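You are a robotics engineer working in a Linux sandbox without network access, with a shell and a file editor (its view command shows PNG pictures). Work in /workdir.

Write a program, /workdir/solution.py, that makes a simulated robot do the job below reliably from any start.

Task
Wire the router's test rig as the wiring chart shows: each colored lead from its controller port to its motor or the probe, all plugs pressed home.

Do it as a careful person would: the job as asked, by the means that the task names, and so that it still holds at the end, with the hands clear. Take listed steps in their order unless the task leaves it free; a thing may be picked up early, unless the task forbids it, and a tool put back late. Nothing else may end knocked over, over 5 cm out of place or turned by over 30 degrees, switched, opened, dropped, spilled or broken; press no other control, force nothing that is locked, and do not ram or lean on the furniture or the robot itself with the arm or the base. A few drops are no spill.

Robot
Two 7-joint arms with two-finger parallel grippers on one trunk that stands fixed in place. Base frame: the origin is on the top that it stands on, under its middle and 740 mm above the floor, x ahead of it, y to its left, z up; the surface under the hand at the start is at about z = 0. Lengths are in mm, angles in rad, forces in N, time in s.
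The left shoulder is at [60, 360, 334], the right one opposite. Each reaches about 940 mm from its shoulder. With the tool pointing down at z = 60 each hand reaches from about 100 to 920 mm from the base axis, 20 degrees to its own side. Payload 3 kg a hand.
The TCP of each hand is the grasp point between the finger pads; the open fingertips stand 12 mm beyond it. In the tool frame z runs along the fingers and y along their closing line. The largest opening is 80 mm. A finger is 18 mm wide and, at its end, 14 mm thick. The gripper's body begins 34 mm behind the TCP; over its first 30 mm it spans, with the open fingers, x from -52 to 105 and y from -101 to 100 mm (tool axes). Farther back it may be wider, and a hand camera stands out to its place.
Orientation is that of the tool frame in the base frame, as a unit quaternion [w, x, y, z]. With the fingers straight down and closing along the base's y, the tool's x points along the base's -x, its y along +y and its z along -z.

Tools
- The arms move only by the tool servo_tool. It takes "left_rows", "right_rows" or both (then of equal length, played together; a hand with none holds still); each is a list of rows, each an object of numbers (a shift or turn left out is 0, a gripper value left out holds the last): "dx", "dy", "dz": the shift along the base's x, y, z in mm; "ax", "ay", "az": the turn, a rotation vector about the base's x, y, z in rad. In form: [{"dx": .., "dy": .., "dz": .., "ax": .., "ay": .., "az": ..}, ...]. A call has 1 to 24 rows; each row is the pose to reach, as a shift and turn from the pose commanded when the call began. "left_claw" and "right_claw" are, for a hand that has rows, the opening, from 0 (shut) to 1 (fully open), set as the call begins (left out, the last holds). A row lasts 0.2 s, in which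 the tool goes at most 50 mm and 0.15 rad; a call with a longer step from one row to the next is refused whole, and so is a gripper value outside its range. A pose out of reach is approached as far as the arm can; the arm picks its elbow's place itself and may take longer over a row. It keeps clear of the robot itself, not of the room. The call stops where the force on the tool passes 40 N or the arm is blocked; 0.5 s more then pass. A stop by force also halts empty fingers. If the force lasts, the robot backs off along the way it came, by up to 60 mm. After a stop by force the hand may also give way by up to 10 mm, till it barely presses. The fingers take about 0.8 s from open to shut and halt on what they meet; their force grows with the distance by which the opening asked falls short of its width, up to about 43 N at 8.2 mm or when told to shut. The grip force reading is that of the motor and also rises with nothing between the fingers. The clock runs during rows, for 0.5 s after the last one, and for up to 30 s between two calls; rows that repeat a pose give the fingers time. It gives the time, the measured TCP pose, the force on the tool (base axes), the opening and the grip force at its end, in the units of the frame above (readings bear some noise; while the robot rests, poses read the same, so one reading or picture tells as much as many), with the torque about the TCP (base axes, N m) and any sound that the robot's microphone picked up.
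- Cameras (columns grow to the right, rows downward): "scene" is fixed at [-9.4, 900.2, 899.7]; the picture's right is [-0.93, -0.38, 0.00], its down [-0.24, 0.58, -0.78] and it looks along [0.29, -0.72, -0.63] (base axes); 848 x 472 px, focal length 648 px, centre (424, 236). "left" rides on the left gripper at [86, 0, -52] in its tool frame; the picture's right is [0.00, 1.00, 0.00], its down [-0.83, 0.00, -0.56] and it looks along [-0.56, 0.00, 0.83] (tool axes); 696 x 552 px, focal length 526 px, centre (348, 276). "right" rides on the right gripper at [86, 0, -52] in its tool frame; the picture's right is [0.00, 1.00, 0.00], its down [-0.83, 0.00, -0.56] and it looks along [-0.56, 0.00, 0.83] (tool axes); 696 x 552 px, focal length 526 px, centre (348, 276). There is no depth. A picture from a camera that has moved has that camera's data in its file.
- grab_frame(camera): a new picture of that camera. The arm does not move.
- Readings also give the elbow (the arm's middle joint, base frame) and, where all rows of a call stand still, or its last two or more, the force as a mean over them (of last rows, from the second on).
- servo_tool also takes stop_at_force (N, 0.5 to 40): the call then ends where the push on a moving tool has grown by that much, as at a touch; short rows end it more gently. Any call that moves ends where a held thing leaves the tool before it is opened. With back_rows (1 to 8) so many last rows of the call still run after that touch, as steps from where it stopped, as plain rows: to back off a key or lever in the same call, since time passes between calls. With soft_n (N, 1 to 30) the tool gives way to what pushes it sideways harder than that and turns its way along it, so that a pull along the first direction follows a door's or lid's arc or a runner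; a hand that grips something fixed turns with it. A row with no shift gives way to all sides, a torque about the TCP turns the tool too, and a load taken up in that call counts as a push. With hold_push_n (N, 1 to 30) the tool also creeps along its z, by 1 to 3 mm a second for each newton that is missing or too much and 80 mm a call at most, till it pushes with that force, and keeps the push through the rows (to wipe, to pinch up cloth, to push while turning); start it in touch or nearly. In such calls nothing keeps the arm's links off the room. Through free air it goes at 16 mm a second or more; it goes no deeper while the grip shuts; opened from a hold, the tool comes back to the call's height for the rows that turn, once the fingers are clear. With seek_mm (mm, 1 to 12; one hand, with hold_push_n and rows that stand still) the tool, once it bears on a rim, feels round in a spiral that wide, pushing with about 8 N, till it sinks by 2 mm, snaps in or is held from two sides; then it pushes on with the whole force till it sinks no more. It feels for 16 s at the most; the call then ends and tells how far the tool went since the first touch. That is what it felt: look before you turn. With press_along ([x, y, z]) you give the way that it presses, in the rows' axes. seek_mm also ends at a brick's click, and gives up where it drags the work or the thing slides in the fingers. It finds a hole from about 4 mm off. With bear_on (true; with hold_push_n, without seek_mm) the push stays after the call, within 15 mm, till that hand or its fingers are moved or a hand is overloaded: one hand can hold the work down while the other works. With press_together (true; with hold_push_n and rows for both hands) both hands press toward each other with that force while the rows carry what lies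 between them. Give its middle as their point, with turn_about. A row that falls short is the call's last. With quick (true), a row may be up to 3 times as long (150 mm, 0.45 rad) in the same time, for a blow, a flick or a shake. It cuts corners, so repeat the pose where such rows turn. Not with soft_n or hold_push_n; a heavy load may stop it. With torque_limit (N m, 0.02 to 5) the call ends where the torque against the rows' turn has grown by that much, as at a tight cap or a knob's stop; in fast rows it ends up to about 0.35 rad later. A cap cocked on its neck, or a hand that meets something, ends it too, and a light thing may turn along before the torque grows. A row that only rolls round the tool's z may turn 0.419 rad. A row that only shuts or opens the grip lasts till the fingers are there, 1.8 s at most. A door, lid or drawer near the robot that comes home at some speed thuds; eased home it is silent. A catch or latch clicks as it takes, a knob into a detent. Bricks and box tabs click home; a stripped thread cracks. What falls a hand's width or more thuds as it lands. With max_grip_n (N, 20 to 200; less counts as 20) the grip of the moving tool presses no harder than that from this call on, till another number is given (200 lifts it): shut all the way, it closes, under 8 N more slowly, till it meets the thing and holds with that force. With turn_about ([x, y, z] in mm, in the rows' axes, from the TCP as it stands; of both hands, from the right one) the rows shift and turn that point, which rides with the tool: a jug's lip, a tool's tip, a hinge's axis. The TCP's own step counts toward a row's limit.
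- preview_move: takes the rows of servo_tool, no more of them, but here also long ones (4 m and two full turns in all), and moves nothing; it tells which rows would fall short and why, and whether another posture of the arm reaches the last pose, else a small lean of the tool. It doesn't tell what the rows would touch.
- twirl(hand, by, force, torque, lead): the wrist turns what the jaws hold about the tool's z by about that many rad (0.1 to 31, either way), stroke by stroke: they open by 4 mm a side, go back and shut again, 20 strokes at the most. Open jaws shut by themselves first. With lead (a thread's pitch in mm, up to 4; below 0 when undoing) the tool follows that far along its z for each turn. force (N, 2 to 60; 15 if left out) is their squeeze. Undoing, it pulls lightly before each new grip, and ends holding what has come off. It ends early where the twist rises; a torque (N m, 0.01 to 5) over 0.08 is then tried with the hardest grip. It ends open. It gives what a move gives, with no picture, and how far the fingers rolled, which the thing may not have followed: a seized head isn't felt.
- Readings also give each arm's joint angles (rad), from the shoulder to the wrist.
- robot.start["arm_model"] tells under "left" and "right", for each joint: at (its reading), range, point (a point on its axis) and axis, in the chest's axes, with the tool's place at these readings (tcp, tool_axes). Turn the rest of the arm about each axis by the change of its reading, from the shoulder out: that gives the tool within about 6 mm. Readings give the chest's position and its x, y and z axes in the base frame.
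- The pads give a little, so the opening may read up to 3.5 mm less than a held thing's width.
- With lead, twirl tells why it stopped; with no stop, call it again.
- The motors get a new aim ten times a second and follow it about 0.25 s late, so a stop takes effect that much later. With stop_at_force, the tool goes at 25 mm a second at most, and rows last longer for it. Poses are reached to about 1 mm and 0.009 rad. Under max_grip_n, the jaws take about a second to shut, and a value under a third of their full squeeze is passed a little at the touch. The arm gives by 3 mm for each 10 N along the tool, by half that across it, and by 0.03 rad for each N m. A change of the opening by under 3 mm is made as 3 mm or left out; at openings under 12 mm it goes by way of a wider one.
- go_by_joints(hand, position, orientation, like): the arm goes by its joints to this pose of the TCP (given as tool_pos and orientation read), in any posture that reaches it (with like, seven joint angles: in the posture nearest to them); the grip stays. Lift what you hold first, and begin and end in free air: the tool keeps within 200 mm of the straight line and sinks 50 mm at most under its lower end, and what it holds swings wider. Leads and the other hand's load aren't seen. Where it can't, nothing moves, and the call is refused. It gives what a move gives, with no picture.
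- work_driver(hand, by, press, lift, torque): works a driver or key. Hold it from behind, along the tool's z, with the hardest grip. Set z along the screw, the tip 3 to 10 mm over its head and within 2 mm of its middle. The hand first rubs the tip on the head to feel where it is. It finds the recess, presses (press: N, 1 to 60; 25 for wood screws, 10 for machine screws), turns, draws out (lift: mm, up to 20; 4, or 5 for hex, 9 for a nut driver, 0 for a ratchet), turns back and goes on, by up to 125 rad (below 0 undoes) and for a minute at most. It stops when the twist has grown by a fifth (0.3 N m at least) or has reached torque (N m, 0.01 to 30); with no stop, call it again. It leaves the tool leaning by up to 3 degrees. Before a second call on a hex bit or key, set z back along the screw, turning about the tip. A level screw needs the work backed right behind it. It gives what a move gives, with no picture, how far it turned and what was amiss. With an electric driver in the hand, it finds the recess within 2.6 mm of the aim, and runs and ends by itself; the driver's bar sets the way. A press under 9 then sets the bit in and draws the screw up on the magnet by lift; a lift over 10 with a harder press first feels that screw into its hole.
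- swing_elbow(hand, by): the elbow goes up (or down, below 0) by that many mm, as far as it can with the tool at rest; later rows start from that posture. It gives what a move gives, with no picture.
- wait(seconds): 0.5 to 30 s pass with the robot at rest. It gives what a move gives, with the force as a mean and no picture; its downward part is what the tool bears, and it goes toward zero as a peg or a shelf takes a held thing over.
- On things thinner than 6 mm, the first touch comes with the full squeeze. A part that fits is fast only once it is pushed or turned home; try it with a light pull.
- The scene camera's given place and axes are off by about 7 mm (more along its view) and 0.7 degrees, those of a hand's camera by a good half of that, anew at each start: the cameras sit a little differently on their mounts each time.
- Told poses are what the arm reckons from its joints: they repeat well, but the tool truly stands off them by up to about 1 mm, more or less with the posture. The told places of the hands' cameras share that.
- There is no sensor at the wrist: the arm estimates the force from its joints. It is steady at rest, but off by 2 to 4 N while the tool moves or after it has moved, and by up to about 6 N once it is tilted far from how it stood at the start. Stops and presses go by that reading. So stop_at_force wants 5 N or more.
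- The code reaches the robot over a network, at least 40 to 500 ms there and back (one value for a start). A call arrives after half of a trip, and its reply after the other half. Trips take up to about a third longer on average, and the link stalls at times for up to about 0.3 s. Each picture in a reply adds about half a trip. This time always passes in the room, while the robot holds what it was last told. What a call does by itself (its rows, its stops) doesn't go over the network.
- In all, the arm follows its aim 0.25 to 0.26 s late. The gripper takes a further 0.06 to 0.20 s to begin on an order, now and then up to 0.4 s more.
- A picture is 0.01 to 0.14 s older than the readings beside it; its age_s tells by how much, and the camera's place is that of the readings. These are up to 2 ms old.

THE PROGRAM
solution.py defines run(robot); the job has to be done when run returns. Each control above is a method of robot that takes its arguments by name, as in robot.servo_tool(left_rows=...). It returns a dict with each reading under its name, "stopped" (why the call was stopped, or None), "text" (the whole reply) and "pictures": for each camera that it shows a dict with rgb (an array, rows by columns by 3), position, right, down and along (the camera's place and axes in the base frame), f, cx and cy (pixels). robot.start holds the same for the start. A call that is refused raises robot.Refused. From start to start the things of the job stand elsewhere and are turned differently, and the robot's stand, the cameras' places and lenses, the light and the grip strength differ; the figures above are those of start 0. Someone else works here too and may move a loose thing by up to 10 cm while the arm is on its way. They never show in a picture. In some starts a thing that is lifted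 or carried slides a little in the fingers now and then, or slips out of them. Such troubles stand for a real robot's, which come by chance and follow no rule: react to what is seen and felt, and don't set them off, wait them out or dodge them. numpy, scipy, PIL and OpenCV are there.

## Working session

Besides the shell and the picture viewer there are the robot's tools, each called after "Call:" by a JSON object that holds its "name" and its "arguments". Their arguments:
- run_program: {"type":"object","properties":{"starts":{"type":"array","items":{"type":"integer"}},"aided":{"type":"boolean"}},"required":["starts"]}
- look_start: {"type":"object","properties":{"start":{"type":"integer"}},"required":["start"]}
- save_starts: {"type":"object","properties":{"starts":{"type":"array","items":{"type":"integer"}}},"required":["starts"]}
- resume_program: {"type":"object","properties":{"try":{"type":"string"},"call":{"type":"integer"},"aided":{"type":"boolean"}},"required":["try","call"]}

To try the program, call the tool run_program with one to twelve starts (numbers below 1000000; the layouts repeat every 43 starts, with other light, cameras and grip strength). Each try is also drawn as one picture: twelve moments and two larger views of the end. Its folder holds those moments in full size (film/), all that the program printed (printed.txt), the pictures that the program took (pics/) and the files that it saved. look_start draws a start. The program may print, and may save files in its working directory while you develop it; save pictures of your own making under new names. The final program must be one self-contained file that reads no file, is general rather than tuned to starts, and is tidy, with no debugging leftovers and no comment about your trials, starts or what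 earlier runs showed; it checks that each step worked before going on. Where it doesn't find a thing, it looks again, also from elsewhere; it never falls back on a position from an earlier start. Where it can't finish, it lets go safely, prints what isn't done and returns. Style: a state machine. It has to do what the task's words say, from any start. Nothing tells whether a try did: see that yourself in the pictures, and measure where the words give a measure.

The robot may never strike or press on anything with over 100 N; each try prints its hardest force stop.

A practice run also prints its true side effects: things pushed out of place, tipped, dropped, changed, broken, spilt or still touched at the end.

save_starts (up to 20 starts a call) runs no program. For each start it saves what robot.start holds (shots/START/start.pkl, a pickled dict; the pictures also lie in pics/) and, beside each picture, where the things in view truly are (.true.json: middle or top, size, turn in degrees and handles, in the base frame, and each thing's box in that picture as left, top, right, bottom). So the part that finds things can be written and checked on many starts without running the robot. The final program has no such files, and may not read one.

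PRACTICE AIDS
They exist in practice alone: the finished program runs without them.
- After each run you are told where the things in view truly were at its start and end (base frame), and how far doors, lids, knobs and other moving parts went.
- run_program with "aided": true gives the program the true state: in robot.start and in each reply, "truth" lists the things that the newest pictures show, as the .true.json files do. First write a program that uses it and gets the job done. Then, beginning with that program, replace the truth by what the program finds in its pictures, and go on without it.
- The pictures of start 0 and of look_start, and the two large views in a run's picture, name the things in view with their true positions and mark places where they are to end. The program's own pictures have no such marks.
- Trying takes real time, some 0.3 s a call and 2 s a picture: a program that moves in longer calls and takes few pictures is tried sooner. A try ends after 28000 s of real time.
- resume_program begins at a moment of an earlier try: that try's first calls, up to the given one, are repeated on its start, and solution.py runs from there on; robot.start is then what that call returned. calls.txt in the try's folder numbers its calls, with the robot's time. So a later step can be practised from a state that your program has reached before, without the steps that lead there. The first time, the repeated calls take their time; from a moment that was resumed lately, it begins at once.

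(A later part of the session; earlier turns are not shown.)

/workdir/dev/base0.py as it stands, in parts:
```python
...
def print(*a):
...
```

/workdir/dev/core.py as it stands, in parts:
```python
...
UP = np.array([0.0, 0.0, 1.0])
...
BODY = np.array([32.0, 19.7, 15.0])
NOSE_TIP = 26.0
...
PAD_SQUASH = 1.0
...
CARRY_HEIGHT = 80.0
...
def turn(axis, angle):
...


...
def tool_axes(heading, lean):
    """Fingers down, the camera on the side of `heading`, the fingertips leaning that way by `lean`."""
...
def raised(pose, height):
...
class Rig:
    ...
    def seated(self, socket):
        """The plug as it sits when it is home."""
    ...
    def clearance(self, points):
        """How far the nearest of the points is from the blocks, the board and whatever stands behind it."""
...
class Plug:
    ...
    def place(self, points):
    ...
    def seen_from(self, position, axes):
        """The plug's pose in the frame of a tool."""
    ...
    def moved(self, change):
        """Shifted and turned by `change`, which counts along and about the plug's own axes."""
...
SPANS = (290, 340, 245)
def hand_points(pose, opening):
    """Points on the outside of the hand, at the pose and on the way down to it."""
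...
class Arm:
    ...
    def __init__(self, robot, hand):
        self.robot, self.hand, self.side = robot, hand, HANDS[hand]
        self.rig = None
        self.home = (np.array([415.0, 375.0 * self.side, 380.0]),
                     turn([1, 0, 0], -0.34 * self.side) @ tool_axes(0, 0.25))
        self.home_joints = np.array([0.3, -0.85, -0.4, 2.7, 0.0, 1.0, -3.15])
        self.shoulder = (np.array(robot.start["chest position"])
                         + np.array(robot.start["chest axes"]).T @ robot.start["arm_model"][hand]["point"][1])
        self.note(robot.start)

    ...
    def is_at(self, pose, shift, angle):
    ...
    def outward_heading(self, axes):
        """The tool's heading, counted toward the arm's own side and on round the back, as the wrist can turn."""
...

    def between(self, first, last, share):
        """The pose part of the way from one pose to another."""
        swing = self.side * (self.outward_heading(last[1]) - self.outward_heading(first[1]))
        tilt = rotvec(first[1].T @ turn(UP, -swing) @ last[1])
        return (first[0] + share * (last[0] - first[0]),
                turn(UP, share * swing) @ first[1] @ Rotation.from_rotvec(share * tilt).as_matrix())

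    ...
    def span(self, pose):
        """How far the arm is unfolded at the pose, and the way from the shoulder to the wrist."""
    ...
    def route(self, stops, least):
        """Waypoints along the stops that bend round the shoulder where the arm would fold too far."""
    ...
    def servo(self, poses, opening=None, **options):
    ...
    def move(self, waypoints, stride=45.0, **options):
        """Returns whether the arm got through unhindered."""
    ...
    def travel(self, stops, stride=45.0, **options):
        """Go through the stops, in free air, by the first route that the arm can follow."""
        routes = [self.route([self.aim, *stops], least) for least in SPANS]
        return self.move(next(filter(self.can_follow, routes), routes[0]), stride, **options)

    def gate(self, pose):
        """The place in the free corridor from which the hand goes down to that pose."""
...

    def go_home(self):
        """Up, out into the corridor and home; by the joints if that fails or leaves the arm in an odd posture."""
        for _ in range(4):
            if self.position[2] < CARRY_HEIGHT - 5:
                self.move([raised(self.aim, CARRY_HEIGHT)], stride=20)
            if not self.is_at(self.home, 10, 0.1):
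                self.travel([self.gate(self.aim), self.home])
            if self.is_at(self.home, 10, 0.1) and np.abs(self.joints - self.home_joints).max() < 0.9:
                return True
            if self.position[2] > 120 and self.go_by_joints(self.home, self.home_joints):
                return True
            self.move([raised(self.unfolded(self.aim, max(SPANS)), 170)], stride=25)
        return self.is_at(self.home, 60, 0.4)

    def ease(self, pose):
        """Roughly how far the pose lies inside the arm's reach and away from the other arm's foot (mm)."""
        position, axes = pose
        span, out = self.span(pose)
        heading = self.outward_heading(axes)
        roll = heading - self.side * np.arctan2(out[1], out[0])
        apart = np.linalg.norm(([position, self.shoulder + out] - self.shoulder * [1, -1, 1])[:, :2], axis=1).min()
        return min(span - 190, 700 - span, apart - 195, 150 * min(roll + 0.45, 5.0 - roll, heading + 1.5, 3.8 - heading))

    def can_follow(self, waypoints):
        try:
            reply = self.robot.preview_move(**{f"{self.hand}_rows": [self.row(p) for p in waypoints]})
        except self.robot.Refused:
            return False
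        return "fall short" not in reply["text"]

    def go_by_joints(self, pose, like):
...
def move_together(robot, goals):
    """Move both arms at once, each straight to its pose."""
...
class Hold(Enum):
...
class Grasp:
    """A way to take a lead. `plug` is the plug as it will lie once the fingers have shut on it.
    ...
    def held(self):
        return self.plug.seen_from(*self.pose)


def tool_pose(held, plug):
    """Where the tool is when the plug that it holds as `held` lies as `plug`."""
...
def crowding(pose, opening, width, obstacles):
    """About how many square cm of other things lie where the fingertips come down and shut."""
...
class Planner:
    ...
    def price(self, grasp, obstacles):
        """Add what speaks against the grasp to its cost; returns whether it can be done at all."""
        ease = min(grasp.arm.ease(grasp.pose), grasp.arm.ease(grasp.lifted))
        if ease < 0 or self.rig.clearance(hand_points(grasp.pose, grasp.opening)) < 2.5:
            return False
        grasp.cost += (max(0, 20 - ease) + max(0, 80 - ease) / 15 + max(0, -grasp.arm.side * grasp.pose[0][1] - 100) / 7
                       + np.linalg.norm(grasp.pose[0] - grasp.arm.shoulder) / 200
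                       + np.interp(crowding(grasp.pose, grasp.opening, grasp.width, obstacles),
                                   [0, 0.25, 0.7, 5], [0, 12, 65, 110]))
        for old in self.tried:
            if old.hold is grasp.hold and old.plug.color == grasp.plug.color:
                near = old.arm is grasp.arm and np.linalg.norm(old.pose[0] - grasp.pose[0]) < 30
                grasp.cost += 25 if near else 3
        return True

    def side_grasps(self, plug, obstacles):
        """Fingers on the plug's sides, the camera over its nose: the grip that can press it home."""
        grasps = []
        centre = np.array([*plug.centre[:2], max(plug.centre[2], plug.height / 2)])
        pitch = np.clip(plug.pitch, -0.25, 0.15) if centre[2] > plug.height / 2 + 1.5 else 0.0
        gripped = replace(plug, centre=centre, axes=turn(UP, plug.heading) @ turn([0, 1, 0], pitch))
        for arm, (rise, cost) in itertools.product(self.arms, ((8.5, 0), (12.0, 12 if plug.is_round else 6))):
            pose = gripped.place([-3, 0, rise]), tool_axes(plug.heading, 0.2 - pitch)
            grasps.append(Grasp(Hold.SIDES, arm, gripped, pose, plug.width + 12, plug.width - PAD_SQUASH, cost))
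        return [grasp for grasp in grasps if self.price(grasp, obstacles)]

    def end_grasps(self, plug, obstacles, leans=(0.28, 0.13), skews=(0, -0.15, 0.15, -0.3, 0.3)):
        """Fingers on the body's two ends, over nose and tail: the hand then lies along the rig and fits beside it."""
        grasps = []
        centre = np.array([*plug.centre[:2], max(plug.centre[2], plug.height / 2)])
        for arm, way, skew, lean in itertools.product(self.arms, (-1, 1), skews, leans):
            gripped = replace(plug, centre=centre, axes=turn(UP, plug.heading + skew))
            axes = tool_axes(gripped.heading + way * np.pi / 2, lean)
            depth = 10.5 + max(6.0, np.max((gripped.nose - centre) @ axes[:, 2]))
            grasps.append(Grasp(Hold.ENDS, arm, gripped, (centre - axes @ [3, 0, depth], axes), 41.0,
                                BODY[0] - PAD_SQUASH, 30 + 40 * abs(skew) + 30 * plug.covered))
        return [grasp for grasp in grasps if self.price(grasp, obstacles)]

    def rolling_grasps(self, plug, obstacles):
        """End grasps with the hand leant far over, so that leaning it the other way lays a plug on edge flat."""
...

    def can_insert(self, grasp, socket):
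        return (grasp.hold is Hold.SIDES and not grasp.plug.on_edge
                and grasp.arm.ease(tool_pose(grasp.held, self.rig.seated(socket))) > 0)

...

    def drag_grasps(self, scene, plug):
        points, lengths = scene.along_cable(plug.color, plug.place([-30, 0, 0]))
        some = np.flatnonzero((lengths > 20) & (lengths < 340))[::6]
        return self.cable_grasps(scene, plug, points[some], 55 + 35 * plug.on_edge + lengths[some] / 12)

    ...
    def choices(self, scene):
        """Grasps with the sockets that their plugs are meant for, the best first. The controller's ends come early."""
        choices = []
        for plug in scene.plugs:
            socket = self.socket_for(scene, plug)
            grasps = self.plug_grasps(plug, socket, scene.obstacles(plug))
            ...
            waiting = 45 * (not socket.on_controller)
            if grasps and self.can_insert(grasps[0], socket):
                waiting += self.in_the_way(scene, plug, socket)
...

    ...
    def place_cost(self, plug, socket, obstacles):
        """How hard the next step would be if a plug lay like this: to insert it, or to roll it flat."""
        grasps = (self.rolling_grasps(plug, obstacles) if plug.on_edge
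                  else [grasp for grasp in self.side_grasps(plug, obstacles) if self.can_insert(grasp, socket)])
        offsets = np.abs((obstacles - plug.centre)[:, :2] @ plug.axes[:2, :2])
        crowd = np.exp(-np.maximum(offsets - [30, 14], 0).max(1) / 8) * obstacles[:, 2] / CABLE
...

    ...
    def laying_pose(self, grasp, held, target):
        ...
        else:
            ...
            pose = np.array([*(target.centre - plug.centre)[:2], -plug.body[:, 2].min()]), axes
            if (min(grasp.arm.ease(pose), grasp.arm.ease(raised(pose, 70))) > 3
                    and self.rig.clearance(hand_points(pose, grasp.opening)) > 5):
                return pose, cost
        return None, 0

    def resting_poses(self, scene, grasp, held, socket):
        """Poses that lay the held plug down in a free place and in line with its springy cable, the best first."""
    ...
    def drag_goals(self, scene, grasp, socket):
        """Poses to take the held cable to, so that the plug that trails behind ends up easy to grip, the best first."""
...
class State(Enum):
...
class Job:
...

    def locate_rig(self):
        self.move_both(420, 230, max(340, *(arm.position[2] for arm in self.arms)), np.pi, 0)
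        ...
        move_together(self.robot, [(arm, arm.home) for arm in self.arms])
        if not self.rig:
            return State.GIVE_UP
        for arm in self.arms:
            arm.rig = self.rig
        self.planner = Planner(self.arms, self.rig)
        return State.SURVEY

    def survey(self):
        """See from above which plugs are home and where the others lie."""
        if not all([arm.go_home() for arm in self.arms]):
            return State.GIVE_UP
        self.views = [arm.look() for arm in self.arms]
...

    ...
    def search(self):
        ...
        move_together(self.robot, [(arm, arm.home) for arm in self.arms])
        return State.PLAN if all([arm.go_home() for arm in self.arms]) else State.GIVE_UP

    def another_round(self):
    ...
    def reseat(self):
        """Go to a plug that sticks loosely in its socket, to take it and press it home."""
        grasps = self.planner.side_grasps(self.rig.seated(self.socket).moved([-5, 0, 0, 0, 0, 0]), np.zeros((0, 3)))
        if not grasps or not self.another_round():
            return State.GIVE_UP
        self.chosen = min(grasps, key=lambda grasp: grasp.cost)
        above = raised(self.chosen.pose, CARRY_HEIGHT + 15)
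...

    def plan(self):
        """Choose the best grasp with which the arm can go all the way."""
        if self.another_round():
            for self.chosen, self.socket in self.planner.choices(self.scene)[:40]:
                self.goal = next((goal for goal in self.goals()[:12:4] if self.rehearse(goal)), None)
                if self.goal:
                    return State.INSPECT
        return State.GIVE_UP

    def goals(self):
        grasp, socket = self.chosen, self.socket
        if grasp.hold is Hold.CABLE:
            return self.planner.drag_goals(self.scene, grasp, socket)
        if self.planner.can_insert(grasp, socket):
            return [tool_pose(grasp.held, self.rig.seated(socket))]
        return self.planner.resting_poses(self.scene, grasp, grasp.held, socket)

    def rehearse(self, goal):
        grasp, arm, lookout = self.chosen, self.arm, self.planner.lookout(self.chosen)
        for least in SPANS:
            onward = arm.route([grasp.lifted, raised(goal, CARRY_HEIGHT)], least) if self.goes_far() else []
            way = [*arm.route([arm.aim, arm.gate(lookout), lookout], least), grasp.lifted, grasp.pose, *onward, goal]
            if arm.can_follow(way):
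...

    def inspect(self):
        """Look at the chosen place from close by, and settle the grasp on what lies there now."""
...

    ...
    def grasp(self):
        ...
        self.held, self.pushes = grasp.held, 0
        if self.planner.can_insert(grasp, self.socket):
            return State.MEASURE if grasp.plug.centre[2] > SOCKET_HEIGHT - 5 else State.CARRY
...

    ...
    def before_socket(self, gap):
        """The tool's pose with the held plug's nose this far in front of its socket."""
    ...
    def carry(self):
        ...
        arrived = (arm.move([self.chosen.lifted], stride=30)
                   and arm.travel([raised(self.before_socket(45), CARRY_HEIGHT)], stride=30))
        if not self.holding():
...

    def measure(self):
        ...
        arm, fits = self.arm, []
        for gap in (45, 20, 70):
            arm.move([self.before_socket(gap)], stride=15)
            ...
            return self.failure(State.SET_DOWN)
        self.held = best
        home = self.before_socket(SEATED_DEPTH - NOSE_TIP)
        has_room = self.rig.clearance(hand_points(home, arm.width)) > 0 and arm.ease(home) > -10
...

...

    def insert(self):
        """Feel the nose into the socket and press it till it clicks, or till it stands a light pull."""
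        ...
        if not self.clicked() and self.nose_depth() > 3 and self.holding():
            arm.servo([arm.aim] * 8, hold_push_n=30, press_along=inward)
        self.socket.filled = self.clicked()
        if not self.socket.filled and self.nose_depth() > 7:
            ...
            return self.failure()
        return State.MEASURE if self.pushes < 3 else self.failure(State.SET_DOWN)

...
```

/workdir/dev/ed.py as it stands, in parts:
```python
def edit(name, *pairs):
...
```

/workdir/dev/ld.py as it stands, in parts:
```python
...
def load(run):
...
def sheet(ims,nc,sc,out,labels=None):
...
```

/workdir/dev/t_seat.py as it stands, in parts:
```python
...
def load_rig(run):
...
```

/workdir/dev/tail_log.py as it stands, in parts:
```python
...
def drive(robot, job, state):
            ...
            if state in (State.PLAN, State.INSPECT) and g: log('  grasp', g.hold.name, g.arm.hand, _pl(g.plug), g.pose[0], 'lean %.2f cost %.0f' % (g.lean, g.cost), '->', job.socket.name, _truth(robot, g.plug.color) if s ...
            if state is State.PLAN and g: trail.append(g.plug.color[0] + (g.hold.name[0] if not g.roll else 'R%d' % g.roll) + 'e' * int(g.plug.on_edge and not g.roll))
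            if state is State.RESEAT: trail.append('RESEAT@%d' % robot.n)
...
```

```bash
cd /workdir; python3 - <<'E'
import pickle,numpy as np
np.set_printoptions(precision=2,suppress=True,linewidth=170)
s=pickle.load(open('shots/0/start.pkl','rb'))
m=s['arm_model']['left']
for k,v in m.items(): print(k,np.array(v).tolist())
print(s['chest position'])
import glob
for i in range(0,43,6):
    s=pickle.load(open(f'shots/{i}/start.pkl','rb'))
    print(i,s['chest position'],s['arm_model']['left']['point'][1],s['arm_model']['right']['point'][1], s['left_tool_pos'])
E
python3 dev/layouts.py 2>/dev/null | head -50 | cut -c1-200
```

```text
at [0.12776, 0.04538, 0.08133, 2.01044, -0.00401, 1.08612, 0.21031]
range [[-2.86234, 2.86234], [-1.72788, 1.72788], [-2.86234, 2.86234], [0.10472, 3.03687], [-2.86234, 2.86234], [-0.57596, 3.12414], [-3.64774, 2.07694]]
point [[60.0, 360.0, 0.0], [60.0, 360.0, 0.0], [74.2, 358.2, 315.7], [154.8, 341.1, 312.0], [524.7, 262.2, 206.0], [524.7, 262.2, 206.0], [610.7, 243.8, 99.0]]
axis [[0.0, 0.0, -1.0], [0.1275, 0.9918, 0.0], [-0.045, 0.0058, -0.999], [0.2075, 0.9782, -0.0037], [-0.8651, 0.1852, 0.4661], [0.2093, 0.9779, -0.0002], [0.0003, 0.0002, 1.0]]
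slides [False, False, False, False, False, False, False]
tcp [610.7, 243.8, -1.0]
tool_axes [[-1.0, 0.0006, 0.0003], [0.0006, 1.0, -0.0002], [-0.0003, -0.0002, -1.0]]
[-0.1, -0.0, 333.9]
0 [-0.1, -0.0, 333.9] [60.0, 360.0, 0.0] [60.0, -360.0, 0.0] [610.8, 243.7, 332.8]
6 [0.1, -0.2, 333.8] [60.0, 360.0, 0.0] [60.0, -360.0, 0.0] [595.3, 146.6, 283.9]
12 [0.1, -0.1, 334.0] [60.0, 360.0, 0.0] [60.0, -360.0, 0.0] [603.7, 202.2, 352.4]
18 [0.2, -0.0, 333.8] [60.0, 360.0, 0.0] [60.0, -360.0, 0.0] [498.1, 220.6, 337.2]
24 [0.0, -0.0, 334.0] [60.0, 360.0, 0.0] [60.0, -360.0, 0.0] [529.2, 221.9, 377.1]
30 [-0.0, 0.1, 334.1] [60.0, 360.0, 0.0] [60.0, -360.0, 0.0] [478.1, 300.2, 335.7]
36 [0.1, 0.0, 334.0] [60.0, 360.0, 0.0] [60.0, -360.0, 0.0] [548.8, 193.8, 385.8]
42 [0.3, 0.1, 334.0] [60.0, 360.0, 0.0] [60.0, -360.0, 0.0] [653.8, 208.0, 366.1]
0 b(454,250,h84) b(387,-359,h-86) g(225,205,h95) r(332,123,h87) r(441,-448,h-107) y(249,248,h104)
1 b(392,351,h91) b(406,-265,h-89) g(416,160,h93) g(307,-440,h-99) r(338,226,h91) r(378,-386,h-82) y(321,357,h88) y(299,-258,h-92)
2 b(468,342,h87) b(435,-273,h-93) g(215,203,h92) g(238,-413,h-88) r(355,150,h88) r(331,-466,h-92) y(347,358,h84) y(284,-254,h-96)
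3 b(387,362,h96) b(448,-251,h-84) g(212,432,h89) r(354,250,h93) r(387,-365,h-87) y(344,467,h85)
4 b(458,324,h84) b(387,-284,h-96) g(247,252,h86) g(200,-363,h-94) r(412,194,h83) r(400,-412,h-100) y(354,264,h97) y(443,-341,h-82)
5 b(430,242,h79) b(345,-365,h-90) g(240,126,h90) g(238,-490,h-90) r(333,372,h93) r(425,-234,h-82) y(396,311,h71) y(275,-286,h-101)
6 b(374,269,h92) b(403,-341,h-73) g(161,257,h99) g(255,-352,h-81) r(433,183,h82) r(343,-419,h-91) y(262,327,h95) y(313,-286,h-85)
7 b(427,274,h90) b(408,-341,h-92) g(210,328,h94) g(250,-287,h-86) r(377,197,h99) r(314,-414,h-101) y(344,400,h88) y(320,-215,h-92)
8 b(336,268,h99) b(440,-336,h-82) g(151,214,h103) g(289,-386,h-77) r(345,354,h105) r(450,-250,h-80) y(428,356,h83) y(317,-248,h-101)
9 b(379,302,h88) b(354,-313,h-92) g(210,245,h99) g(305,-364,h-81) r(458,320,h89) r(447,-296,h-91) y(343,485,h87) y(312,-129,h-93)
10 b(436,201,h76 z12 t93) b(312,-403,h-102) g(203,231,h90) g(205,-385,h-90) r(427,380,h91) r(456,-232,h-87) y(462,274,h91) y(397,-338,h-97)
11 b(394,422,h101) b(403,-191,h-87) g(257,450,h91) g(264,-166,h-89) r(328,301,h95) r(386,-312,h-85) y(338,505,h99) y(451,-90,h-95)
12 b(448,305,h104) b(380,-292,h-88) g(259,211,h89) g(273,-395,h-97) r(418,207,h88) r(441,-407,h-88) y(303,192,h-96) y(185,-411,h73)
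13 b(371,394,h95) b(453,-212,h-83) g(249,344,h81) r(448,285,h77) r(362,-323,h-98) y(292,438,h92) y(319,-177,h-88)
14 b(400,314,h90) b(401,-298,h-99) g(164,195,h99) g(258,-414,h-81) r(355,142,h85) r(429,-453,h-96) y(415,222,h79) y(349,-387,h-107)
15 b(377,212,h72) b(353,-393,h-100) g(197,-309,h-92) r(444,344,h80) r(337,-261,h-103) y(297,-315,h-90)
16 b(415,297,h89) b(397,-318,h-94) g(236,227,h95) g(293,-386,h-85) r(432,217,h90) r(419,-399,h-87) y(367,301,h90) y(359,-315,h-92)
17 b(416,277,h87) b(395,-328,h-99) g(246,177,h93) g(275,-438,h-87) r(446,188,h86) r(342,-420,h-99) y(370,255,h82) y(285,-355,h-98)
18 b(416,279,h75) b(364,-331,h-88) g(226,244,h86) g(180,-371,h-94) r(444,198,h68) r(306,-399,h-97) y(431,-231,h-85)
19 b(444,391,h91) b(456,-225,h-89) g(317,167,h93) g(339,-448,h-88) r(338,256,h88) r(357,-358,h-89) y(373,308,h103) y(314,-293,h-111)
20 b(456,412,h89) b(446,-204,h-91) g(264,145,h93) g(293,-471,h-87) r(317,198,h91) r(401,-404,h-82) y(377,309,h87) y(306,-303,h-95)
21 b(436,360,h104) b(384,-236,h-82) g(211,218,h90) r(347,214,h85) y(391,381,h94) y(435,-227,h-95)
22 b(400,239,h91) b(423,-373,h-96) g(258,163,h94) g(304,-451,h-86) r(459,230,h84) r(363,-373,h-93) y(346,313,h99) y(452,-290,h-88)
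23 b(351,349,h111) b(451,-255,h-76) g(258,211,h98) g(345,-399,h-82) r(426,258,h91) r(425,-352,h-84) y(393,445,h82) y(302,-163,h-101)
24 b(457,366,h86) b(406,-238,h-82) g(392,381,h87) g(360,-234,h-93) r(413,121,h84) y(274,215,h99) y(366,-394,h-81)
25 b(392,218,h91) b(404,-398,h-89) g(315,128,h82) g(259,-476,h-86) r(365,125,h91) r(377,-491,h-89) y(196,276,h101) y(331,-317,h-89)
26 b(339,246,h98) b(435,-363,h-78) g(251,131,h84) g(186,-482,h-96) r(435,179,h91) r(369,-423,h-96) y(277,227,h94) y(321,-387,h-86)
27 b(395,339,h91) b(403,-277,h-89) g(316,166,h97) g(401,-441,h-82) r(353,264,h90) r(352,-350,h-89) y(246,364,h93) y(280,-251,h-87)
28 b(406,288,h87) b(369,-327,h-93) g(222,-338,h-86) r(422,195,h89) r(406,-421,h-91) y(287,-224,h-87)
29 b(341,359,h100) b(456,-246,h-83) g(209,228,h94) g(250,-386,h-86) r(443,292,h89) r(435,-319,h-91) y(374,239,h91) y(388,-376,h-89)
30 b(419,281,h81) b(325,-319,h-89) g(254,255,h88) g(214,-358,h-94) r(323,225,h96) r(390,-386,h-84) y(200,360,h88) y(296,-236,h-82)
31 b(462,415,h87) b(428,-200,h-93) g(184,307,h95) g(242,-306,h-85) r(359,142,h47) r(371,-422,h-79) y(310,290,h86) y(373,-320,h-81)
32 b(417,304,h88) b(395,-312,h-92) g(231,130,h101) g(345,-475,h-79) r(460,261,h88) r(441,-354,h-92) y(328,244,h92) y(346,-372,h-88)
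33 b(457,-306,h-83) g(243,148,h93) g(274,-467,h-87) r(453,161,h60) r(338,-433,h-96) y(423,-244,h-64)
34 b(413,257,h85) b(397,-355,h-79) g(169,362,h97) g(247,-249,h-83) r(455,177,h80) r(341,-426,h-94) y(373,436,h81) y(274,-172,h-99)
35 b(468,353,h88) b(447,-263,h-92) g(330,326,h82) g(233,-282,h-97) r(440,82,h85) r(348,-526,h-99) y(265,259,h93) y(293,-354,h-87)
36 b(419,294,h91) b(386,-318,h-94) g(268,221,h93) g(300,-394,h-87) r(340,352,h90) r(438,-250,h-78) y(289,-213,h-101)
37 b(391,399,h89) b(369,-217,h-98) g(249,123,h95) g(301,-491,h-85) r(453,366,h90) r(455,-250,h-90) y(427,197,h84) y(367,-414,h-96)
38 b(336,272,h96) b(397,-341,h-84) g(243,236,h89) r(455,100,h88) r(438,-515,h-92) y(281,289,h94) y(320,-325,h-86)
39 b(334,371,h97) b(412,-240,h-83) g(164,245,h97) g(237,-366,h-83) r(326,211,h96) r(391,-401,h-84) y(255,300,h96) y(323,-312,h-84)
40 b(345,309,h93) b(375,-306,h-89) g(256,360,h90) g(259,-254,h-89) r(361,146,h86) r(338,-469,h-92) y(305,284,h85)
41 b(447,338,h74) b(376,-272,h-94) g(234,395,h91) g(248,-221,h-89) r(620,-134,h-94 z19 t63) r(321,-331,h-97) y(444,467,h78) y(365,-140,h-87)
42 b(385,230,h82) b(452,-374,h-88) g(286,389,h84) r(460,137,h88) r(438,-476,h-84) y(442,220,h87) y(368,-389,h-100)
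```

```bash
cd /workdir; python3 dev/lg.py 022_start41 334 366 230 | grep -v preview | cut -c1-250; python3 dev/lg.py 022_start41 182 187 230 | grep -v preview | cut -c1-220
```

```text
#335 t=542.7 r n=17 [374.8,-245.8,84.6] F [0.2,-0.7,-0.2] w 32.2
grasp SIDES right g(377.7,-247.3,7.5 h-67 p-0.00 r0.00 s0.96) [ 376.5  -244.56   16.  ] lean 0.20 cost 3 -> the controller's Y port g(234,346,8 h95 t90) g(378,-246,8 h-67 t89)
GRASP #337 t=545.2 r n=4 [376.3,-245.0,31.3] F [-1.5,-0.4,1.5] w 32.2
#338 t=547.1 r n=6 [376.5,-244.9,16.3] F [-0.3,-1.3,2.4] w 32.2 {'stop_at_force': 6}
#339 t=548.3 r n=1 [376.3,-244.9,16.3] F [-1.1,-2.7,2.3] w 19.2
CARRY #340 t=549.7 r n=3 [376.3,-244.8,80.1] F [0.2,0.3,-1.8] w 19.2
#342 t=553.7 r n=15 [400.9,95.9,80.1] F [-0.2,-2.0,-1.6] w 19.2
MEASURE #343 t=554.9 r n=2 [401.2,95.4,54.8] F [-1.3,-0.9,1.0] w 19.2
held g(404.7,96.0,45.2 h-0 p-0.07 r-0.01 s0.89) in tool [ 1.56 -0.65 10.1 ] was [ 0.89 -0.13  9.16] g(241,409,8 h58 t90) g(404,96,47 h0 t89)
INSERT #345 t=556.6 r n=2 [436.7,95.3,55.6] F [-2.0,-1.6,-0.1] w 19.2
#346 t=558.2 r n=4 [445.6,93.7,55.0] F [-1.3,0.0,-0.9] w 19.2 {'stop_at_force': 9}
#347 t=566.4 r n=2 [451.8,95.6,57.4] F [-3.8,-0.8,0.8] w 19.2 {'hold_push_n': 24,'seek_mm': 5} stopped in row 2 (right hand): it sank and bears again,or is held from two sides; cp is now t {'the right tool went since the first tou
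#348 t=568.8 r n=8 [452.1,95.9,57.6] F [-29.8,-9.0,7.6] w 19.2 {'hold_push_n': 30}
#349 t=570.4 r n=4 [436.6,96.0,57.4] F [0.0,0.9,-0.6] w 19.2
depth -9.5
MEASURE #350 t=571.8 r n=3 [400.6,93.8,56.0] F [0.3,0.0,-0.7] w 19.2
held g(403.3,94.6,45.3 h0 p0.01 r0.00 s0.91) in tool [ 1.31 -0.65 10.96] was [ 0.89 -0.13  9.16] g(240,409,8 h50 t90) g(403,95,48 h0 t85)
INSERT #352 t=573.5 r n=2 [437.4,93.9,56.4] F [-2.0,-1.1,-1.0] w 19.2
#353 t=574.9 r n=3 [445.0,94.7,55.8] F [-0.9,0.6,0.0] w 19.2 {'stop_at_force': 9}
#354 t=582.5 r n=2 [452.3,95.7,56.8] F [-3.2,0.4,-1.8] w 19.2 {'hold_push_n': 24,'seek_mm': 5} stopped in row 2 (right hand): it sank and bears again,or is held from two sides; cp is now t {'the right tool went since the first tou
#355 t=584.8 r n=8 [452.6,95.9,57.0] F [-31.2,-7.3,7.0] w 19.2 {'hold_push_n': 30}
#356 t=586.4 r n=4 [436.6,95.5,56.7] F [1.7,0.1,-0.5] w 19.2
depth -9.6
MEASURE #357 t=587.7 r n=3 [400.9,94.6,56.6] F [1.8,-1.1,-0.1] w 19.2
held g(404.0,95.3,45.8 h0 p-0.01 r0.00 s0.91) in tool [ 1.7  -0.61 11.1 ] was [ 0.89 -0.13  9.16] g(240,410,8 h48 t90) g(403,95,48 h0 t86)
INSERT #359 t=589.4 r n=2 [437.8,94.3,55.8] F [-0.8,0.5,1.2] w 19.2
#360 t=590.8 r n=3 [443.7,94.9,57.7] F [-1.9,-0.5,-1.0] w 19.2 {'stop_at_force': 9}
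#361 t=599.2 r n=2 [451.5,95.9,57.7] F [-1.8,-1.0,-0.6] w 19.2 {'hold_push_n': 24,'seek_mm': 5} stopped in row 2 (right hand): it sank and bears again,or is held from two sides; cp is now t {'the right tool went since the first to
#362 t=601.6 r n=8 [451.8,96.1,57.9] F [-29.7,-8.4,7.2] w 19.2 {'hold_push_n': 30}
#363 t=603.2 r n=4 [437.4,95.9,57.8] F [1.6,0.0,0.7] w 19.2
FAILED in INSERT
depth -8.7
SET_DOWN #364 t=604.6 r n=3 [401.7,96.3,57.6] F [2.5,-1.8,0.5] w 19.2
#365 t=605.5 r n=1 [401.8,96.0,69.6] F [0.9,0.0,-0.9] w 19.2
#183 t=276.9 l n=11 [438.8,473.3,85.3] F [-1.7,0.9,1.3] w 41.0
grasp ENDS left y(442.2,474.1,7.5 h94 p-0.00 r0.00 s0.93) [437.14 473.8   23.47] lean 0.13 cost 48 -> the controller's PROBE port y(443,473,8 h76 t90) y(334,-96,11 h-129 t98)
GRASP #185 t=279.1 l n=3 [437.7,474.0,39.5] F [-0.3,-0.5,0.5] w 41.0
#186 t=281.0 l n=6 [437.4,474.2,24.0] F [-2.4,-0.1,0.7] w 41.0 {'stop_at_force': 6}
#187 t=282.4 l n=1 [437.6,473.4,26.7] F [-2.8,-1.9,7.3] w 0.0
FAILED in GRASP
RELEASE 
```

```bash
cd /workdir/dev; python3 - <<'E'
from ld import *
r=load('022_start41'); r0=load('022_start0')
def pick(r,n): return min(r,key=lambda x:abs(x['n']-n))
L=[pick(r,n) for n in (336,344,351,185)]+[pick(r0,397),pick(r,676)]
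sheet([x['pic']['rgb'] for x in L],3,0.66,'g.png',[f"{x['n']} {x['tag']}" for x in L])
E
```

```text
(no output)
```

View /workdir/dev/g.png

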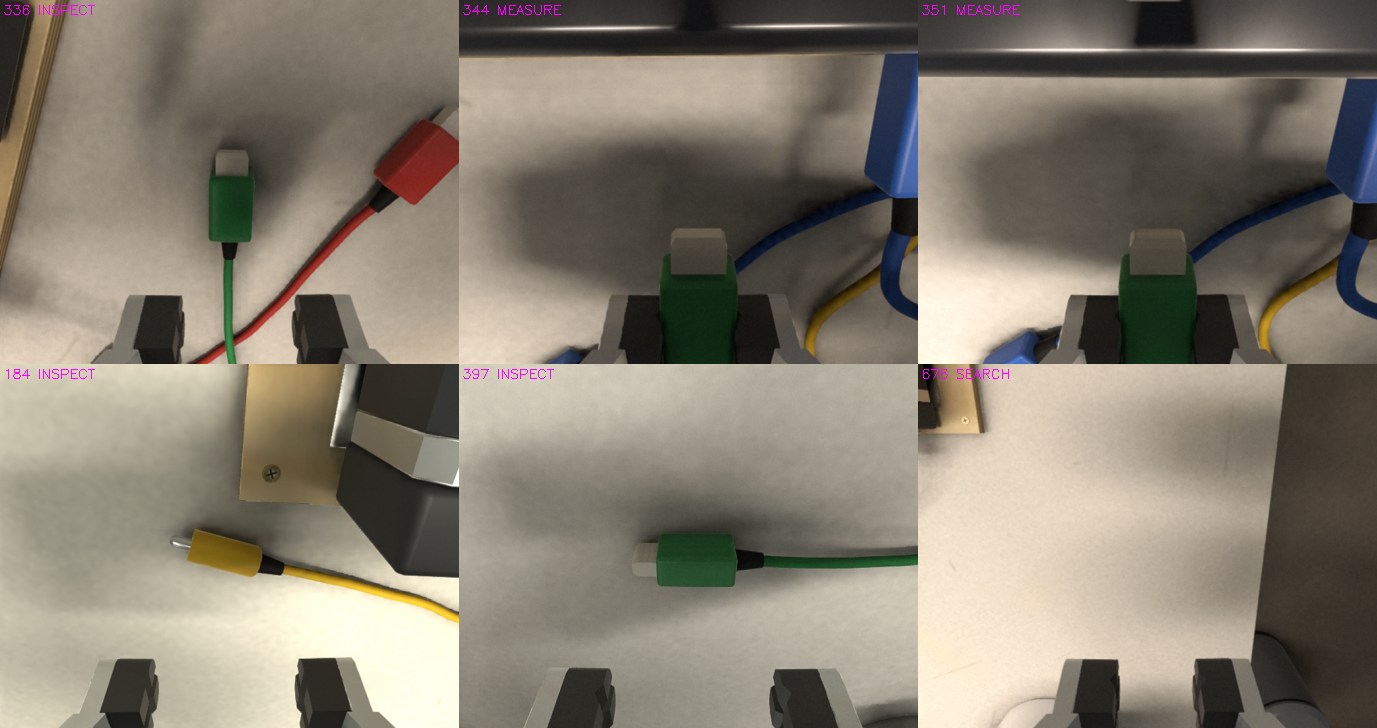

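```bash
cd /workdir; cat > dev/t_held2.py <<'E'
import sys,glob,os,pickle
from core import *
from ld import load
from t_seat import load_rig
np.set_printoptions(precision=2,suppress=True,linewidth=170)
def cases(pattern):
    for d in sorted(glob.glob('/workdir/runs/'+pattern)):
        run=os.path.basename(d)
        if not os.path.exists(d+'/rig.pkl') or not os.path.exists(d+'/shots.pkl'): continue
        rig=load_rig(run); prev=None
        for r in load(run):
            first = prev is None or prev!='MEASURE'; prev=r['tag']
            if r['tag']!='MEASURE' or not r['truth']: continue
            h=r['cam']; pos=np.array(r['state'][h+'_tool_pos']); w,x,y,z=r['state'][h+'_orientation']; ax=Rotation.from_quat([x,y,z,w]).as_matrix()
            t=min((t for t in r['truth'] if t['name'].endswith('plug')),key=lambda t:np.linalg.norm(np.array(t['centre'])-pos))
            yield run,r,rig,pos,ax,t,first
if __name__=='__main__':
    n=0
    for run,r,rig,pos,ax,t,first in cases('0[12][2-4]_*'):
        if n==0: print(t)
        n+=1
    print(n)
E
cd dev; sed -n 1,15p t_seat.py; python3 t_held2.py; grep -h "^  held" ../runs/0[12][0-9]_*/log.txt | sed -E 's/.*held (.)\(.* p(-?[0-9.]+) r.* s([0-9.]+)\) in tool (\[[^]]*\]) was (\[[^]]*\]).*/\1 \2 \3 \4 \5/' | tr -d '[]' | awk '{printf "%s p%s s%s d(%.1f %.1f %.1f) | ", $1,$2,$3,$4-$7,$5-$8,$6-$9; if (NR%4==0) print ""}'
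```

```text
from vis import *
from ld import *
import pickle,sys,glob,core
np.set_printoptions(precision=1,suppress=True,linewidth=160)
def load_rig(run):
    rig=Rig.__new__(Rig); rig.__dict__.update(pickle.load(open(f'../runs/{run}/rig.pkl','rb'))); rig.sockets=[Socket(*s) for s in rig.sockets]; return rig
if __name__=='__main__':
  ims=[]
  for run in sorted(glob.glob('../runs/'+sys.argv[1])):
    run=run.split('/')[-1]; rig=load_rig(run); D={}; E=[]
    for r in [r for r in load(run) if r['tag']=='SURVEY' and r['truth']]:
        v=View(r['pic']).corrected(rig.mounts[r['cam']])
        for i,s in enumerate(rig.sockets):
            g=rig.seated(s)
            if not v.shows(g.body,4).all(): continue
{'name': 'red plug', 'centre': [403.0, 48.0, 46.0], 'size': [20.0, 15.0, 54.0], 'yaw': -89.0, 'tilt': 90, 'foot_top_z': [38.0, 53.0]}
45
r p0.02 s0.98 d(0.1 -0.1 0.4) | y p0.00 s0.00 d(0.0 0.0 0.0) | y p-0.16 s0.90 d(0.0 -0.1 2.3) | y p-0.12 s0.87 d(1.2 -1.0 2.2) | 
y p0.00 s0.00 d(0.0 0.0 0.0) | y p-0.15 s0.92 d(-0.3 -0.1 2.9) | y p-0.17 s0.92 d(0.8 -0.0 2.6) | b p0.02 s0.93 d(0.2 0.5 0.6) | 
g p0.02 s0.86 d(0.7 -0.2 1.2) | r p0.00 s0.96 d(-0.8 0.0 1.2) | y p0.00 s0.00 d(0.0 0.0 0.0) | y p-0.07 s0.86 d(-1.8 1.0 3.1) | 
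y p0.01 s0.87 d(-1.9 0.8 2.1) | y p-0.26 s0.60 d(0.9 -0.3 2.9) | y p0.00 s0.00 d(0.0 0.0 0.0) | y p-0.12 s0.59 d(0.1 0.7 2.5) | 
y p-0.21 s0.86 d(0.2 0.5 2.7) | y p-0.01 s0.72 d(0.4 0.3 0.7) | r p0.01 s0.93 d(0.8 0.6 1.2) | g p0.01 s0.87 d(1.5 -0.4 0.8) | 
b p0.02 s0.99 d(1.6 -0.1 1.5) | g p0.03 s0.99 d(0.5 0.3 1.6) | y p-0.00 s0.71 d(-0.4 -2.5 0.3) | r p0.01 s0.98 d(-0.2 -1.6 -0.0) | 
b p0.02 s0.99 d(-0.4 -1.1 0.2) | r p-0.02 s0.94 d(-0.5 -0.5 0.9) | g p0.01 s0.93 d(-1.4 0.5 1.2) | b p0.01 s0.93 d(0.8 0.5 0.4) | 
y p-0.00 s0.89 d(1.1 0.3 0.4) | b p-0.00 s0.92 d(-0.1 0.4 0.7) | r p-0.00 s0.94 d(-0.5 -0.6 1.0) | g p-0.02 s0.90 d(-0.0 -0.1 1.7) | 
y p-0.01 s0.85 d(1.0 -0.1 -0.8) | b p0.02 s0.92 d(0.3 0.6 0.9) | r p0.01 s0.91 d(-0.4 0.7 0.9) | g p0.00 s0.92 d(0.4 0.5 0.7) | 
b p-0.02 s0.92 d(-0.1 -0.3 0.6) | y p0.00 s0.82 d(1.6 -0.6 -1.1) | y p-0.00 s0.84 d(1.2 0.1 0.7) | g p0.00 s0.88 d(0.0 -0.0 0.8) | 
y p0.00 s0.80 d(0.4 -1.1 0.3) | r p0.01 s0.92 d(0.1 -1.1 0.3) | g p0.01 s0.89 d(-0.1 0.9 1.0) | y p0.00 s0.84 d(1.0 0.3 -0.0) | 
b p0.01 s0.91 d(-0.5 -0.9 0.7) | r p-0.03 s0.93 d(1.1 -0.5 1.0) | g p0.00 s0.91 d(-0.7 0.4 1.8) | y p-0.00 s0.85 d(0.2 0.9 0.2) | 
b p-0.02 s0.91 d(-0.6 -0.1 1.8) | r p-0.01 s0.91 d(-0.1 0.5 1.7) | b p-0.03 s0.91 d(-0.9 -0.4 1.1) | g p-0.01 s0.90 d(0.2 1.1 1.3) | 
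y p0.01 s0.80 d(1.6 0.5 0.9) | b p-0.03 s0.90 d(-0.8 -0.3 1.2) | g p0.02 s0.86 d(0.1 0.5 0.9) | g p-0.03 s0.90 d(-0.0 -0.7 1.0) | 
y p0.01 s0.77 d(-0.0 -0.3 0.4) | g p-0.02 s0.85 d(0.6 -0.5 1.3) | b p-0.05 s0.89 d(-0.0 -0.5 1.3) | y p0.06 s0.80 d(-0.8 -0.3 -0.3) | 
y p0.01 s0.82 d(0.2 0.5 1.6) | g p-0.07 s0.89 d(0.7 -0.5 0.9) | g p0.01 s0.91 d(0.4 -0.5 1.8) | g p-0.01 s0.91 d(0.8 -0.5 1.9) | 
g p-0.03 s0.89 d(0.4 -0.5 0.8) | b p-0.06 s0.90 d(0.9 0.6 0.6) | r p-0.03 s0.91 d(-0.2 -0.9 0.7) | g p-0.03 s0.88 d(0.5 -0.0 1.4) | 
y p0.01 s0.85 d(3.0 -0.9 0.3) | 
```

```bash
cd /workdir/dev; python3 - <<'E'
from ed import edit
edit('e_arm.py',
("""        self.home_joints =""","""        self.aside = np.array([400.0, 620.0 * self.side, 400.0]), tool_axes(0.65 * self.side, 0.1)
        self.home_joints ="""),
("""    def between(self, first, last, share):
        \"\"\"The pose part of the way from one pose to another.\"\"\"
        swing = self.side * (self.outward_heading(last[1]) - self.outward_heading(first[1]))
""","""    def swing(self, first, last):
        \"\"\"How far the hand turns about the vertical from one pose to another.\"\"\"
        return self.side * (self.outward_heading(last[1]) - self.outward_heading(first[1]))

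    def between(self, first, last, share):
        \"\"\"The pose part of the way from one pose to another.\"\"\"
        swing = self.swing(first, last)
"""),
("""        routes = [self.route([self.aim, *stops], least) for least in SPANS]
        return self.move(next(filter(self.can_follow, routes), routes[0]), stride, **options)
""","""        route = next(filter(self.can_follow, (self.route([self.aim, *stops], least) for least in SPANS)), None)
        return route is not None and self.move(route, stride, **options)
"""),
(("    def go_home(self):","    def ease(self, pose):"),'''    def climb(self):
        """Raise the hand by swinging the arm about its shoulder, which works even with the wrist at its end."""
        out, axes = self.position - self.shoulder, self.axes
        swings = [turn(np.cross(out, UP), angle) for angle in np.arange(0, 0.9, 0.1)]
        self.move([(self.shoulder + s @ out, s @ axes) for s in swings if (self.shoulder + s @ out)[2] < 320], stride=25)

    def go_home(self):
        """Up, out into the corridor and home; by the joints if that fails or leaves the arm in an odd posture."""
        for _ in range(3):
            if self.position[2] < CARRY_HEIGHT - 5:
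                self.move([raised(self.aim, CARRY_HEIGHT)], stride=20)
            if not self.is_at(self.home, 10, 0.1) and not self.travel([self.gate(self.aim), self.home]):
                self.climb()
            if self.is_at(self.home, 10, 0.1) and np.abs(self.joints - self.home_joints).max() < 0.9:
                return True
            if self.position[2] > 200 and self.go_by_joints(self.home, self.home_joints):
                return True
        return self.is_at(self.home, 60, 0.4)

'''),
("""    def can_follow(self, waypoints):""","""    def strain(self, pose):
        \"\"\"What speaks against a pose that the arm can just reach, or only folded up.\"\"\"
        ease = self.ease(pose)
        return max(0, 20 - ease) + max(0, 80 - ease) / 15 + max(0, 305 - self.span(pose)[0]) / 6

    def can_follow(self, waypoints):"""),
)
edit('f_plan.py',
("""        return self.plug.seen_from(*self.pose)
""","""        \"\"\"The plug in the tool's frame: the fingers draw it to their middle.\"\"\"
        held = self.plug.seen_from(*self.pose)
        return replace(held, centre=held.centre * [1, 0, 1])
"""),
(("        ease = min(grasp.arm.ease(grasp.pose)","        for old in self.tried:"),"""        arm, poses = grasp.arm, (grasp.pose, grasp.lifted)
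        if min(map(arm.ease, poses)) < 0 or self.rig.clearance(hand_points(grasp.pose, grasp.opening)) < 2.5:
            return False
        grasp.cost += (max(map(arm.strain, poses)) + np.linalg.norm(grasp.pose[0] - arm.shoulder) / 150
                       + np.interp(crowding(grasp.pose, grasp.opening, grasp.width, obstacles),
                                   [0, 0.25, 0.7, 5], [0, 12, 65, 110]))
"""),
("""the camera over its nose: the grip that can press it home.""","""the camera over its nose or its tail: the grip that can press it home."""),
("""        for arm, (rise, cost) in itertools.product(self.arms, ((8.5, 0), (12.0, 12 if plug.is_round else 6))):
            pose = gripped.place([-3, 0, rise]), tool_axes(plug.heading, 0.2 - pitch)
            grasps.append(Grasp(Hold.SIDES, arm, gripped, pose, plug.width + 12, plug.width - PAD_SQUASH, cost))
""","""        for arm, back, high in itertools.product(self.arms, (0, 1), (0, 1)):
            axes = turn(UP, plug.heading) @ turn([0, 1, 0], pitch - 0.2) @ tool_axes(back * np.pi, 0)
            pose = gripped.place([-3, 0, 8.5 + 3.5 * high]), axes
            grasps.append(Grasp(Hold.SIDES, arm, gripped, pose, plug.width + 12, plug.width - PAD_SQUASH,
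                                3 * back + high * (12 if plug.is_round else 6)))
"""),
("30 + 40 * abs(skew) + 30 * plug.covered","30 + (90 if plug.is_round else 40) * abs(skew) + 30 * plug.covered"),
(("    def can_insert(self","    def drag_grasps("),'''    def insertion(self, grasp, socket):
        """The tool's pose that seats the plug so gripped, or None if the grip or the arm does not allow it."""
        if grasp.hold is not Hold.SIDES or grasp.plug.on_edge:
            return None
        pose = tool_pose(grasp.held, self.rig.seated(socket))
        return pose if grasp.arm.ease(pose) > 0 and abs(grasp.arm.swing(grasp.pose, pose)) < 3.5 else None

    def inserting_grasps(self, plug, socket, obstacles):
        """The side grasps, those that can seat the plug apart from those that can only move it."""
        seating, moving = [], []
        for grasp in self.side_grasps(plug, obstacles):
            pose = self.insertion(grasp, socket)
            grasp.cost += grasp.arm.strain(pose) / 2 if pose else 32
            (seating if pose else moving).append(grasp)
        return seating, moving

    def plug_grasps(self, plug, socket, obstacles):
        """All ways to take the plug itself."""
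        grasps = [*itertools.chain(*self.inserting_grasps(plug, socket, obstacles)), *self.end_grasps(plug, obstacles)]
        for grasp in grasps:
            grasp.cost += 35 * plug.on_edge
        return grasps + (self.rolling_grasps(plug, obstacles) if plug.on_edge else [])

'''),
("self.can_insert(grasps[0], socket)","self.insertion(grasps[0], socket)"),
("""        grasps = (self.rolling_grasps(plug, obstacles) if plug.on_edge
                  else [grasp for grasp in self.side_grasps(plug, obstacles) if self.can_insert(grasp, socket)])
""","""        grasps = self.rolling_grasps(plug, obstacles) if plug.on_edge else self.inserting_grasps(plug, socket, obstacles)[0]
"""),
("""            if (min(grasp.arm.ease(pose), grasp.arm.ease(raised(pose, 70))) > 3
                    and self.rig.clearance(hand_points(pose, grasp.opening)) > 5):
                return pose, cost
""","""            if (min(grasp.arm.ease(pose), grasp.arm.ease(raised(pose, 70))) > 3
                    and abs(grasp.arm.swing(grasp.pose, pose)) < np.pi
                    and self.rig.clearance(hand_points(pose, grasp.opening)) > 5):
                return pose, cost + grasp.arm.strain(raised(pose, 70))
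"""),
)
edit('g_job.py',
("""    def locate_rig(self):""",'''    def go_home(self):
        """Bring both arms home, first the one that has worked."""
        return all([arm.go_home() for arm in sorted(self.arms, key=lambda arm: arm.is_at(arm.aside, 10, 0.1))])

    def make_room(self):
        """Take both arms aside, so that either can work on the other's half."""
        move_together(self.robot, [(arm, arm.aside) for arm in self.arms])

    def locate_rig(self):'''),
("""        if not all([arm.go_home() for arm in self.arms]):
            return State.GIVE_UP""","""        if not self.go_home():
            return State.GIVE_UP"""),
("return State.PLAN if all([arm.go_home() for arm in self.arms]) else State.GIVE_UP","return State.PLAN if self.go_home() else State.GIVE_UP"),
("""        grasps = self.planner.side_grasps(self.rig.seated(self.socket).moved([-5, 0, 0, 0, 0, 0]), np.zeros((0, 3)))
        if not grasps or not self.another_round():
            return State.GIVE_UP
""","""        loose = self.rig.seated(self.socket).moved([-5, 0, 0, 0, 0, 0])
        grasps, _ = self.planner.inserting_grasps(loose, self.socket, np.zeros((0, 3)))
        if not grasps or not self.another_round():
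            return State.GIVE_UP
        self.make_room()
"""),
(("    def plan(self):","    def inspect(self):"),'''    def plan(self):
        """Choose the best grasp with which the arm can go all the way."""
        if self.another_round():
            self.make_room()
            for self.chosen, self.socket in self.planner.choices(self.scene)[:60]:
                if self.rehearse():
                    return State.INSPECT
        return State.GIVE_UP

    def rehearse(self):
        """Find a goal for the chosen grasp such that the arm can get to the one and on to the other."""
        grasp, arm, lookout = self.chosen, self.arm, self.planner.lookout(self.chosen)
        ways = ([*arm.route([arm.aim, arm.gate(lookout), lookout], least), grasp.lifted, grasp.pose] for least in SPANS)
        way = next(filter(arm.can_follow, ways), None)
        for self.goal in self.planner.goals(self.scene, grasp, self.socket)[:12:4] if way else []:
            onward = [[]] if grasp.hold is Hold.CABLE else [
                arm.route([grasp.lifted, raised(self.goal, CARRY_HEIGHT)], least) for least in SPANS]
            if any(arm.can_follow([*way, *route, self.goal]) for route in onward):
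                return True
        return False

'''),
("        if self.planner.can_insert(grasp, self.socket):","        if self.planner.insertion(grasp, self.socket):"),
("raised(self.before_socket(45), CARRY_HEIGHT)","raised(self.before_socket(25), CARRY_HEIGHT)"),
("for gap in (45, 20, 70):","for gap in (25, 45, 65):"),
("""        self.held = best
""","""        near_end = [np.sign(best.axes[0, 0]) * BODY[0] / 2, 0, 0]
        if np.linalg.norm(best.place(near_end) - self.held.place(near_end)) > 2.5:
            self.held = best
"""),
("""            arm.servo([arm.aim] * 8, hold_push_n=30, press_along=inward)
""","""            arm.servo([self.levelled()] * 8, hold_push_n=30, press_along=inward)
"""),
("""    def insert(self):""",'''    def levelled(self):
        """The tool's pose turned about the socket so as to level a plug that has gone in at a slant."""
        drop = self.arm.position[2] - self.before_socket(0)[0][2]
        swing = turn(self.rig.axes[:, 1], np.clip(-drop / NOSE_TIP, -0.14, 0.14))
        return self.socket.point + swing @ (self.arm.aim[0] - self.socket.point), swing @ self.arm.aim[1]

    def insert(self):'''),
("self.pushes < 3","self.pushes < 2"),
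("""        for arm in self.arms:
            arm.go_home()
        if not self.rig:
            print("Not done: the rig's sockets were not all found, so no lead is plugged in.")
        for socket in self.rig.sockets if self.rig else []:
""","""        if not self.rig:
            print("Not done: the rig's sockets were not all found, so no lead is plugged in.")
            return State.DONE
        self.go_home()
        for socket in self.rig.sockets:
"""),
)
s=open('src/f_plan.py').read().rstrip('\n')
s+='''

    def goals(self, scene, grasp, socket):
        """Where the tool may go with what it grips, the best first."""
        if grasp.hold is Hold.CABLE:
            return self.drag_goals(scene, grasp, socket)
        pose = self.insertion(grasp, socket)
        return [pose] if pose else self.resting_poses(scene, grasp, grasp.held, socket)


'''
open('src/f_plan.py','w').write(s)
edit('e_arm.py',("""        self.move([(self.shoulder + s @ out, s @ axes) for s in swings if (self.shoulder + s @ out)[2] < 320], stride=25)""","""        poses = [(self.shoulder + swing @ out, swing @ axes) for swing in swings]
        self.move([pose for pose in poses if pose[0][2] < 320], stride=25)"""))
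E
sed -i "s/g.plug.color\[0\] + (g.hold.name\[0\] if not g.roll else 'R%d' % g.roll)/g.plug.color[0] + (g.hold.name[0] if not g.roll else 'R%d' % g.roll) + 'b' * int(g.hold is Hold.SIDES and g.held.axes[0, 0] < 0) + 'x' * int(g.arm.side * g.pose[0][1] < 0)/" tail_log.py devlog.py
cat t_plan.py; grep -n "can_insert" src/*.py *.py | grep -v core.py; ./build.sh log
```

```text
"""t_plan.py RUN N [all]: plan offline on the survey pictures N, N+1"""
from t_seat import *
import time
class Rb: pass
run,n=sys.argv[1],int(sys.argv[2]); R=[r for r in load(run) if r['n']>=n]; R=list(itertools.takewhile(lambda r:r['tag'] in('SURVEY','SEARCH'),R))
rb=Rb(); rb.start=pickle.load(open('../shots/0/start.pkl','rb')); arms=[Arm(rb,h) for h in HANDS]; rig=load_rig(run)
V=[View(r['pic']).corrected(rig.mounts[r['cam']]) for r in R]
for a in arms: a.rig=rig
for s in rig.sockets: s.filled=any(depth_in_socket(v,rig.seated(s)) is not None for v in V[:2] if v.shows(rig.seated(s).body,4).all())
t=time.time(); sc=Scene(V,rig,FAR_SLACK); P=Planner(arms,rig); print('scene %.1f'%(time.time()-t),sc.missing,[int(s.filled) for s in rig.sockets])
t=time.time(); C=P.choices(sc); print('choices %.1f'%(time.time()-t),len(C)); seen=set()
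for g,k in C:
    key=(g.plug.color,k.name,g.hold if len(sys.argv)>3 else 0,g.roll)
    if key in seen: continue
    seen.add(key); t=time.time(); ex=''
    if g.hold is Hold.CABLE: ex=P.drag_goals(sc,g,k)[:1]
    elif not P.can_insert(g,k): ex=P.resting_poses(sc,g,g.held,k)[:1]
    print('  ',g.plug.color,g.plug.centre,'cov'*int(g.plug.covered),'edge'*g.plug.on_edge,k.label,k.on_controller,g.hold.name,g.roll,g.arm.hand,g.pose[0],'lean %.2f'%g.lean,round(g.cost),ex and (ex[0][0],ex[0][1][:,2].round(2)),'%.1fs'%(time.time()-t))
t_plan.py:17:    elif not P.can_insert(g,k): ex=P.resting_poses(sc,g,g.held,k)[:1]
built 1543
```

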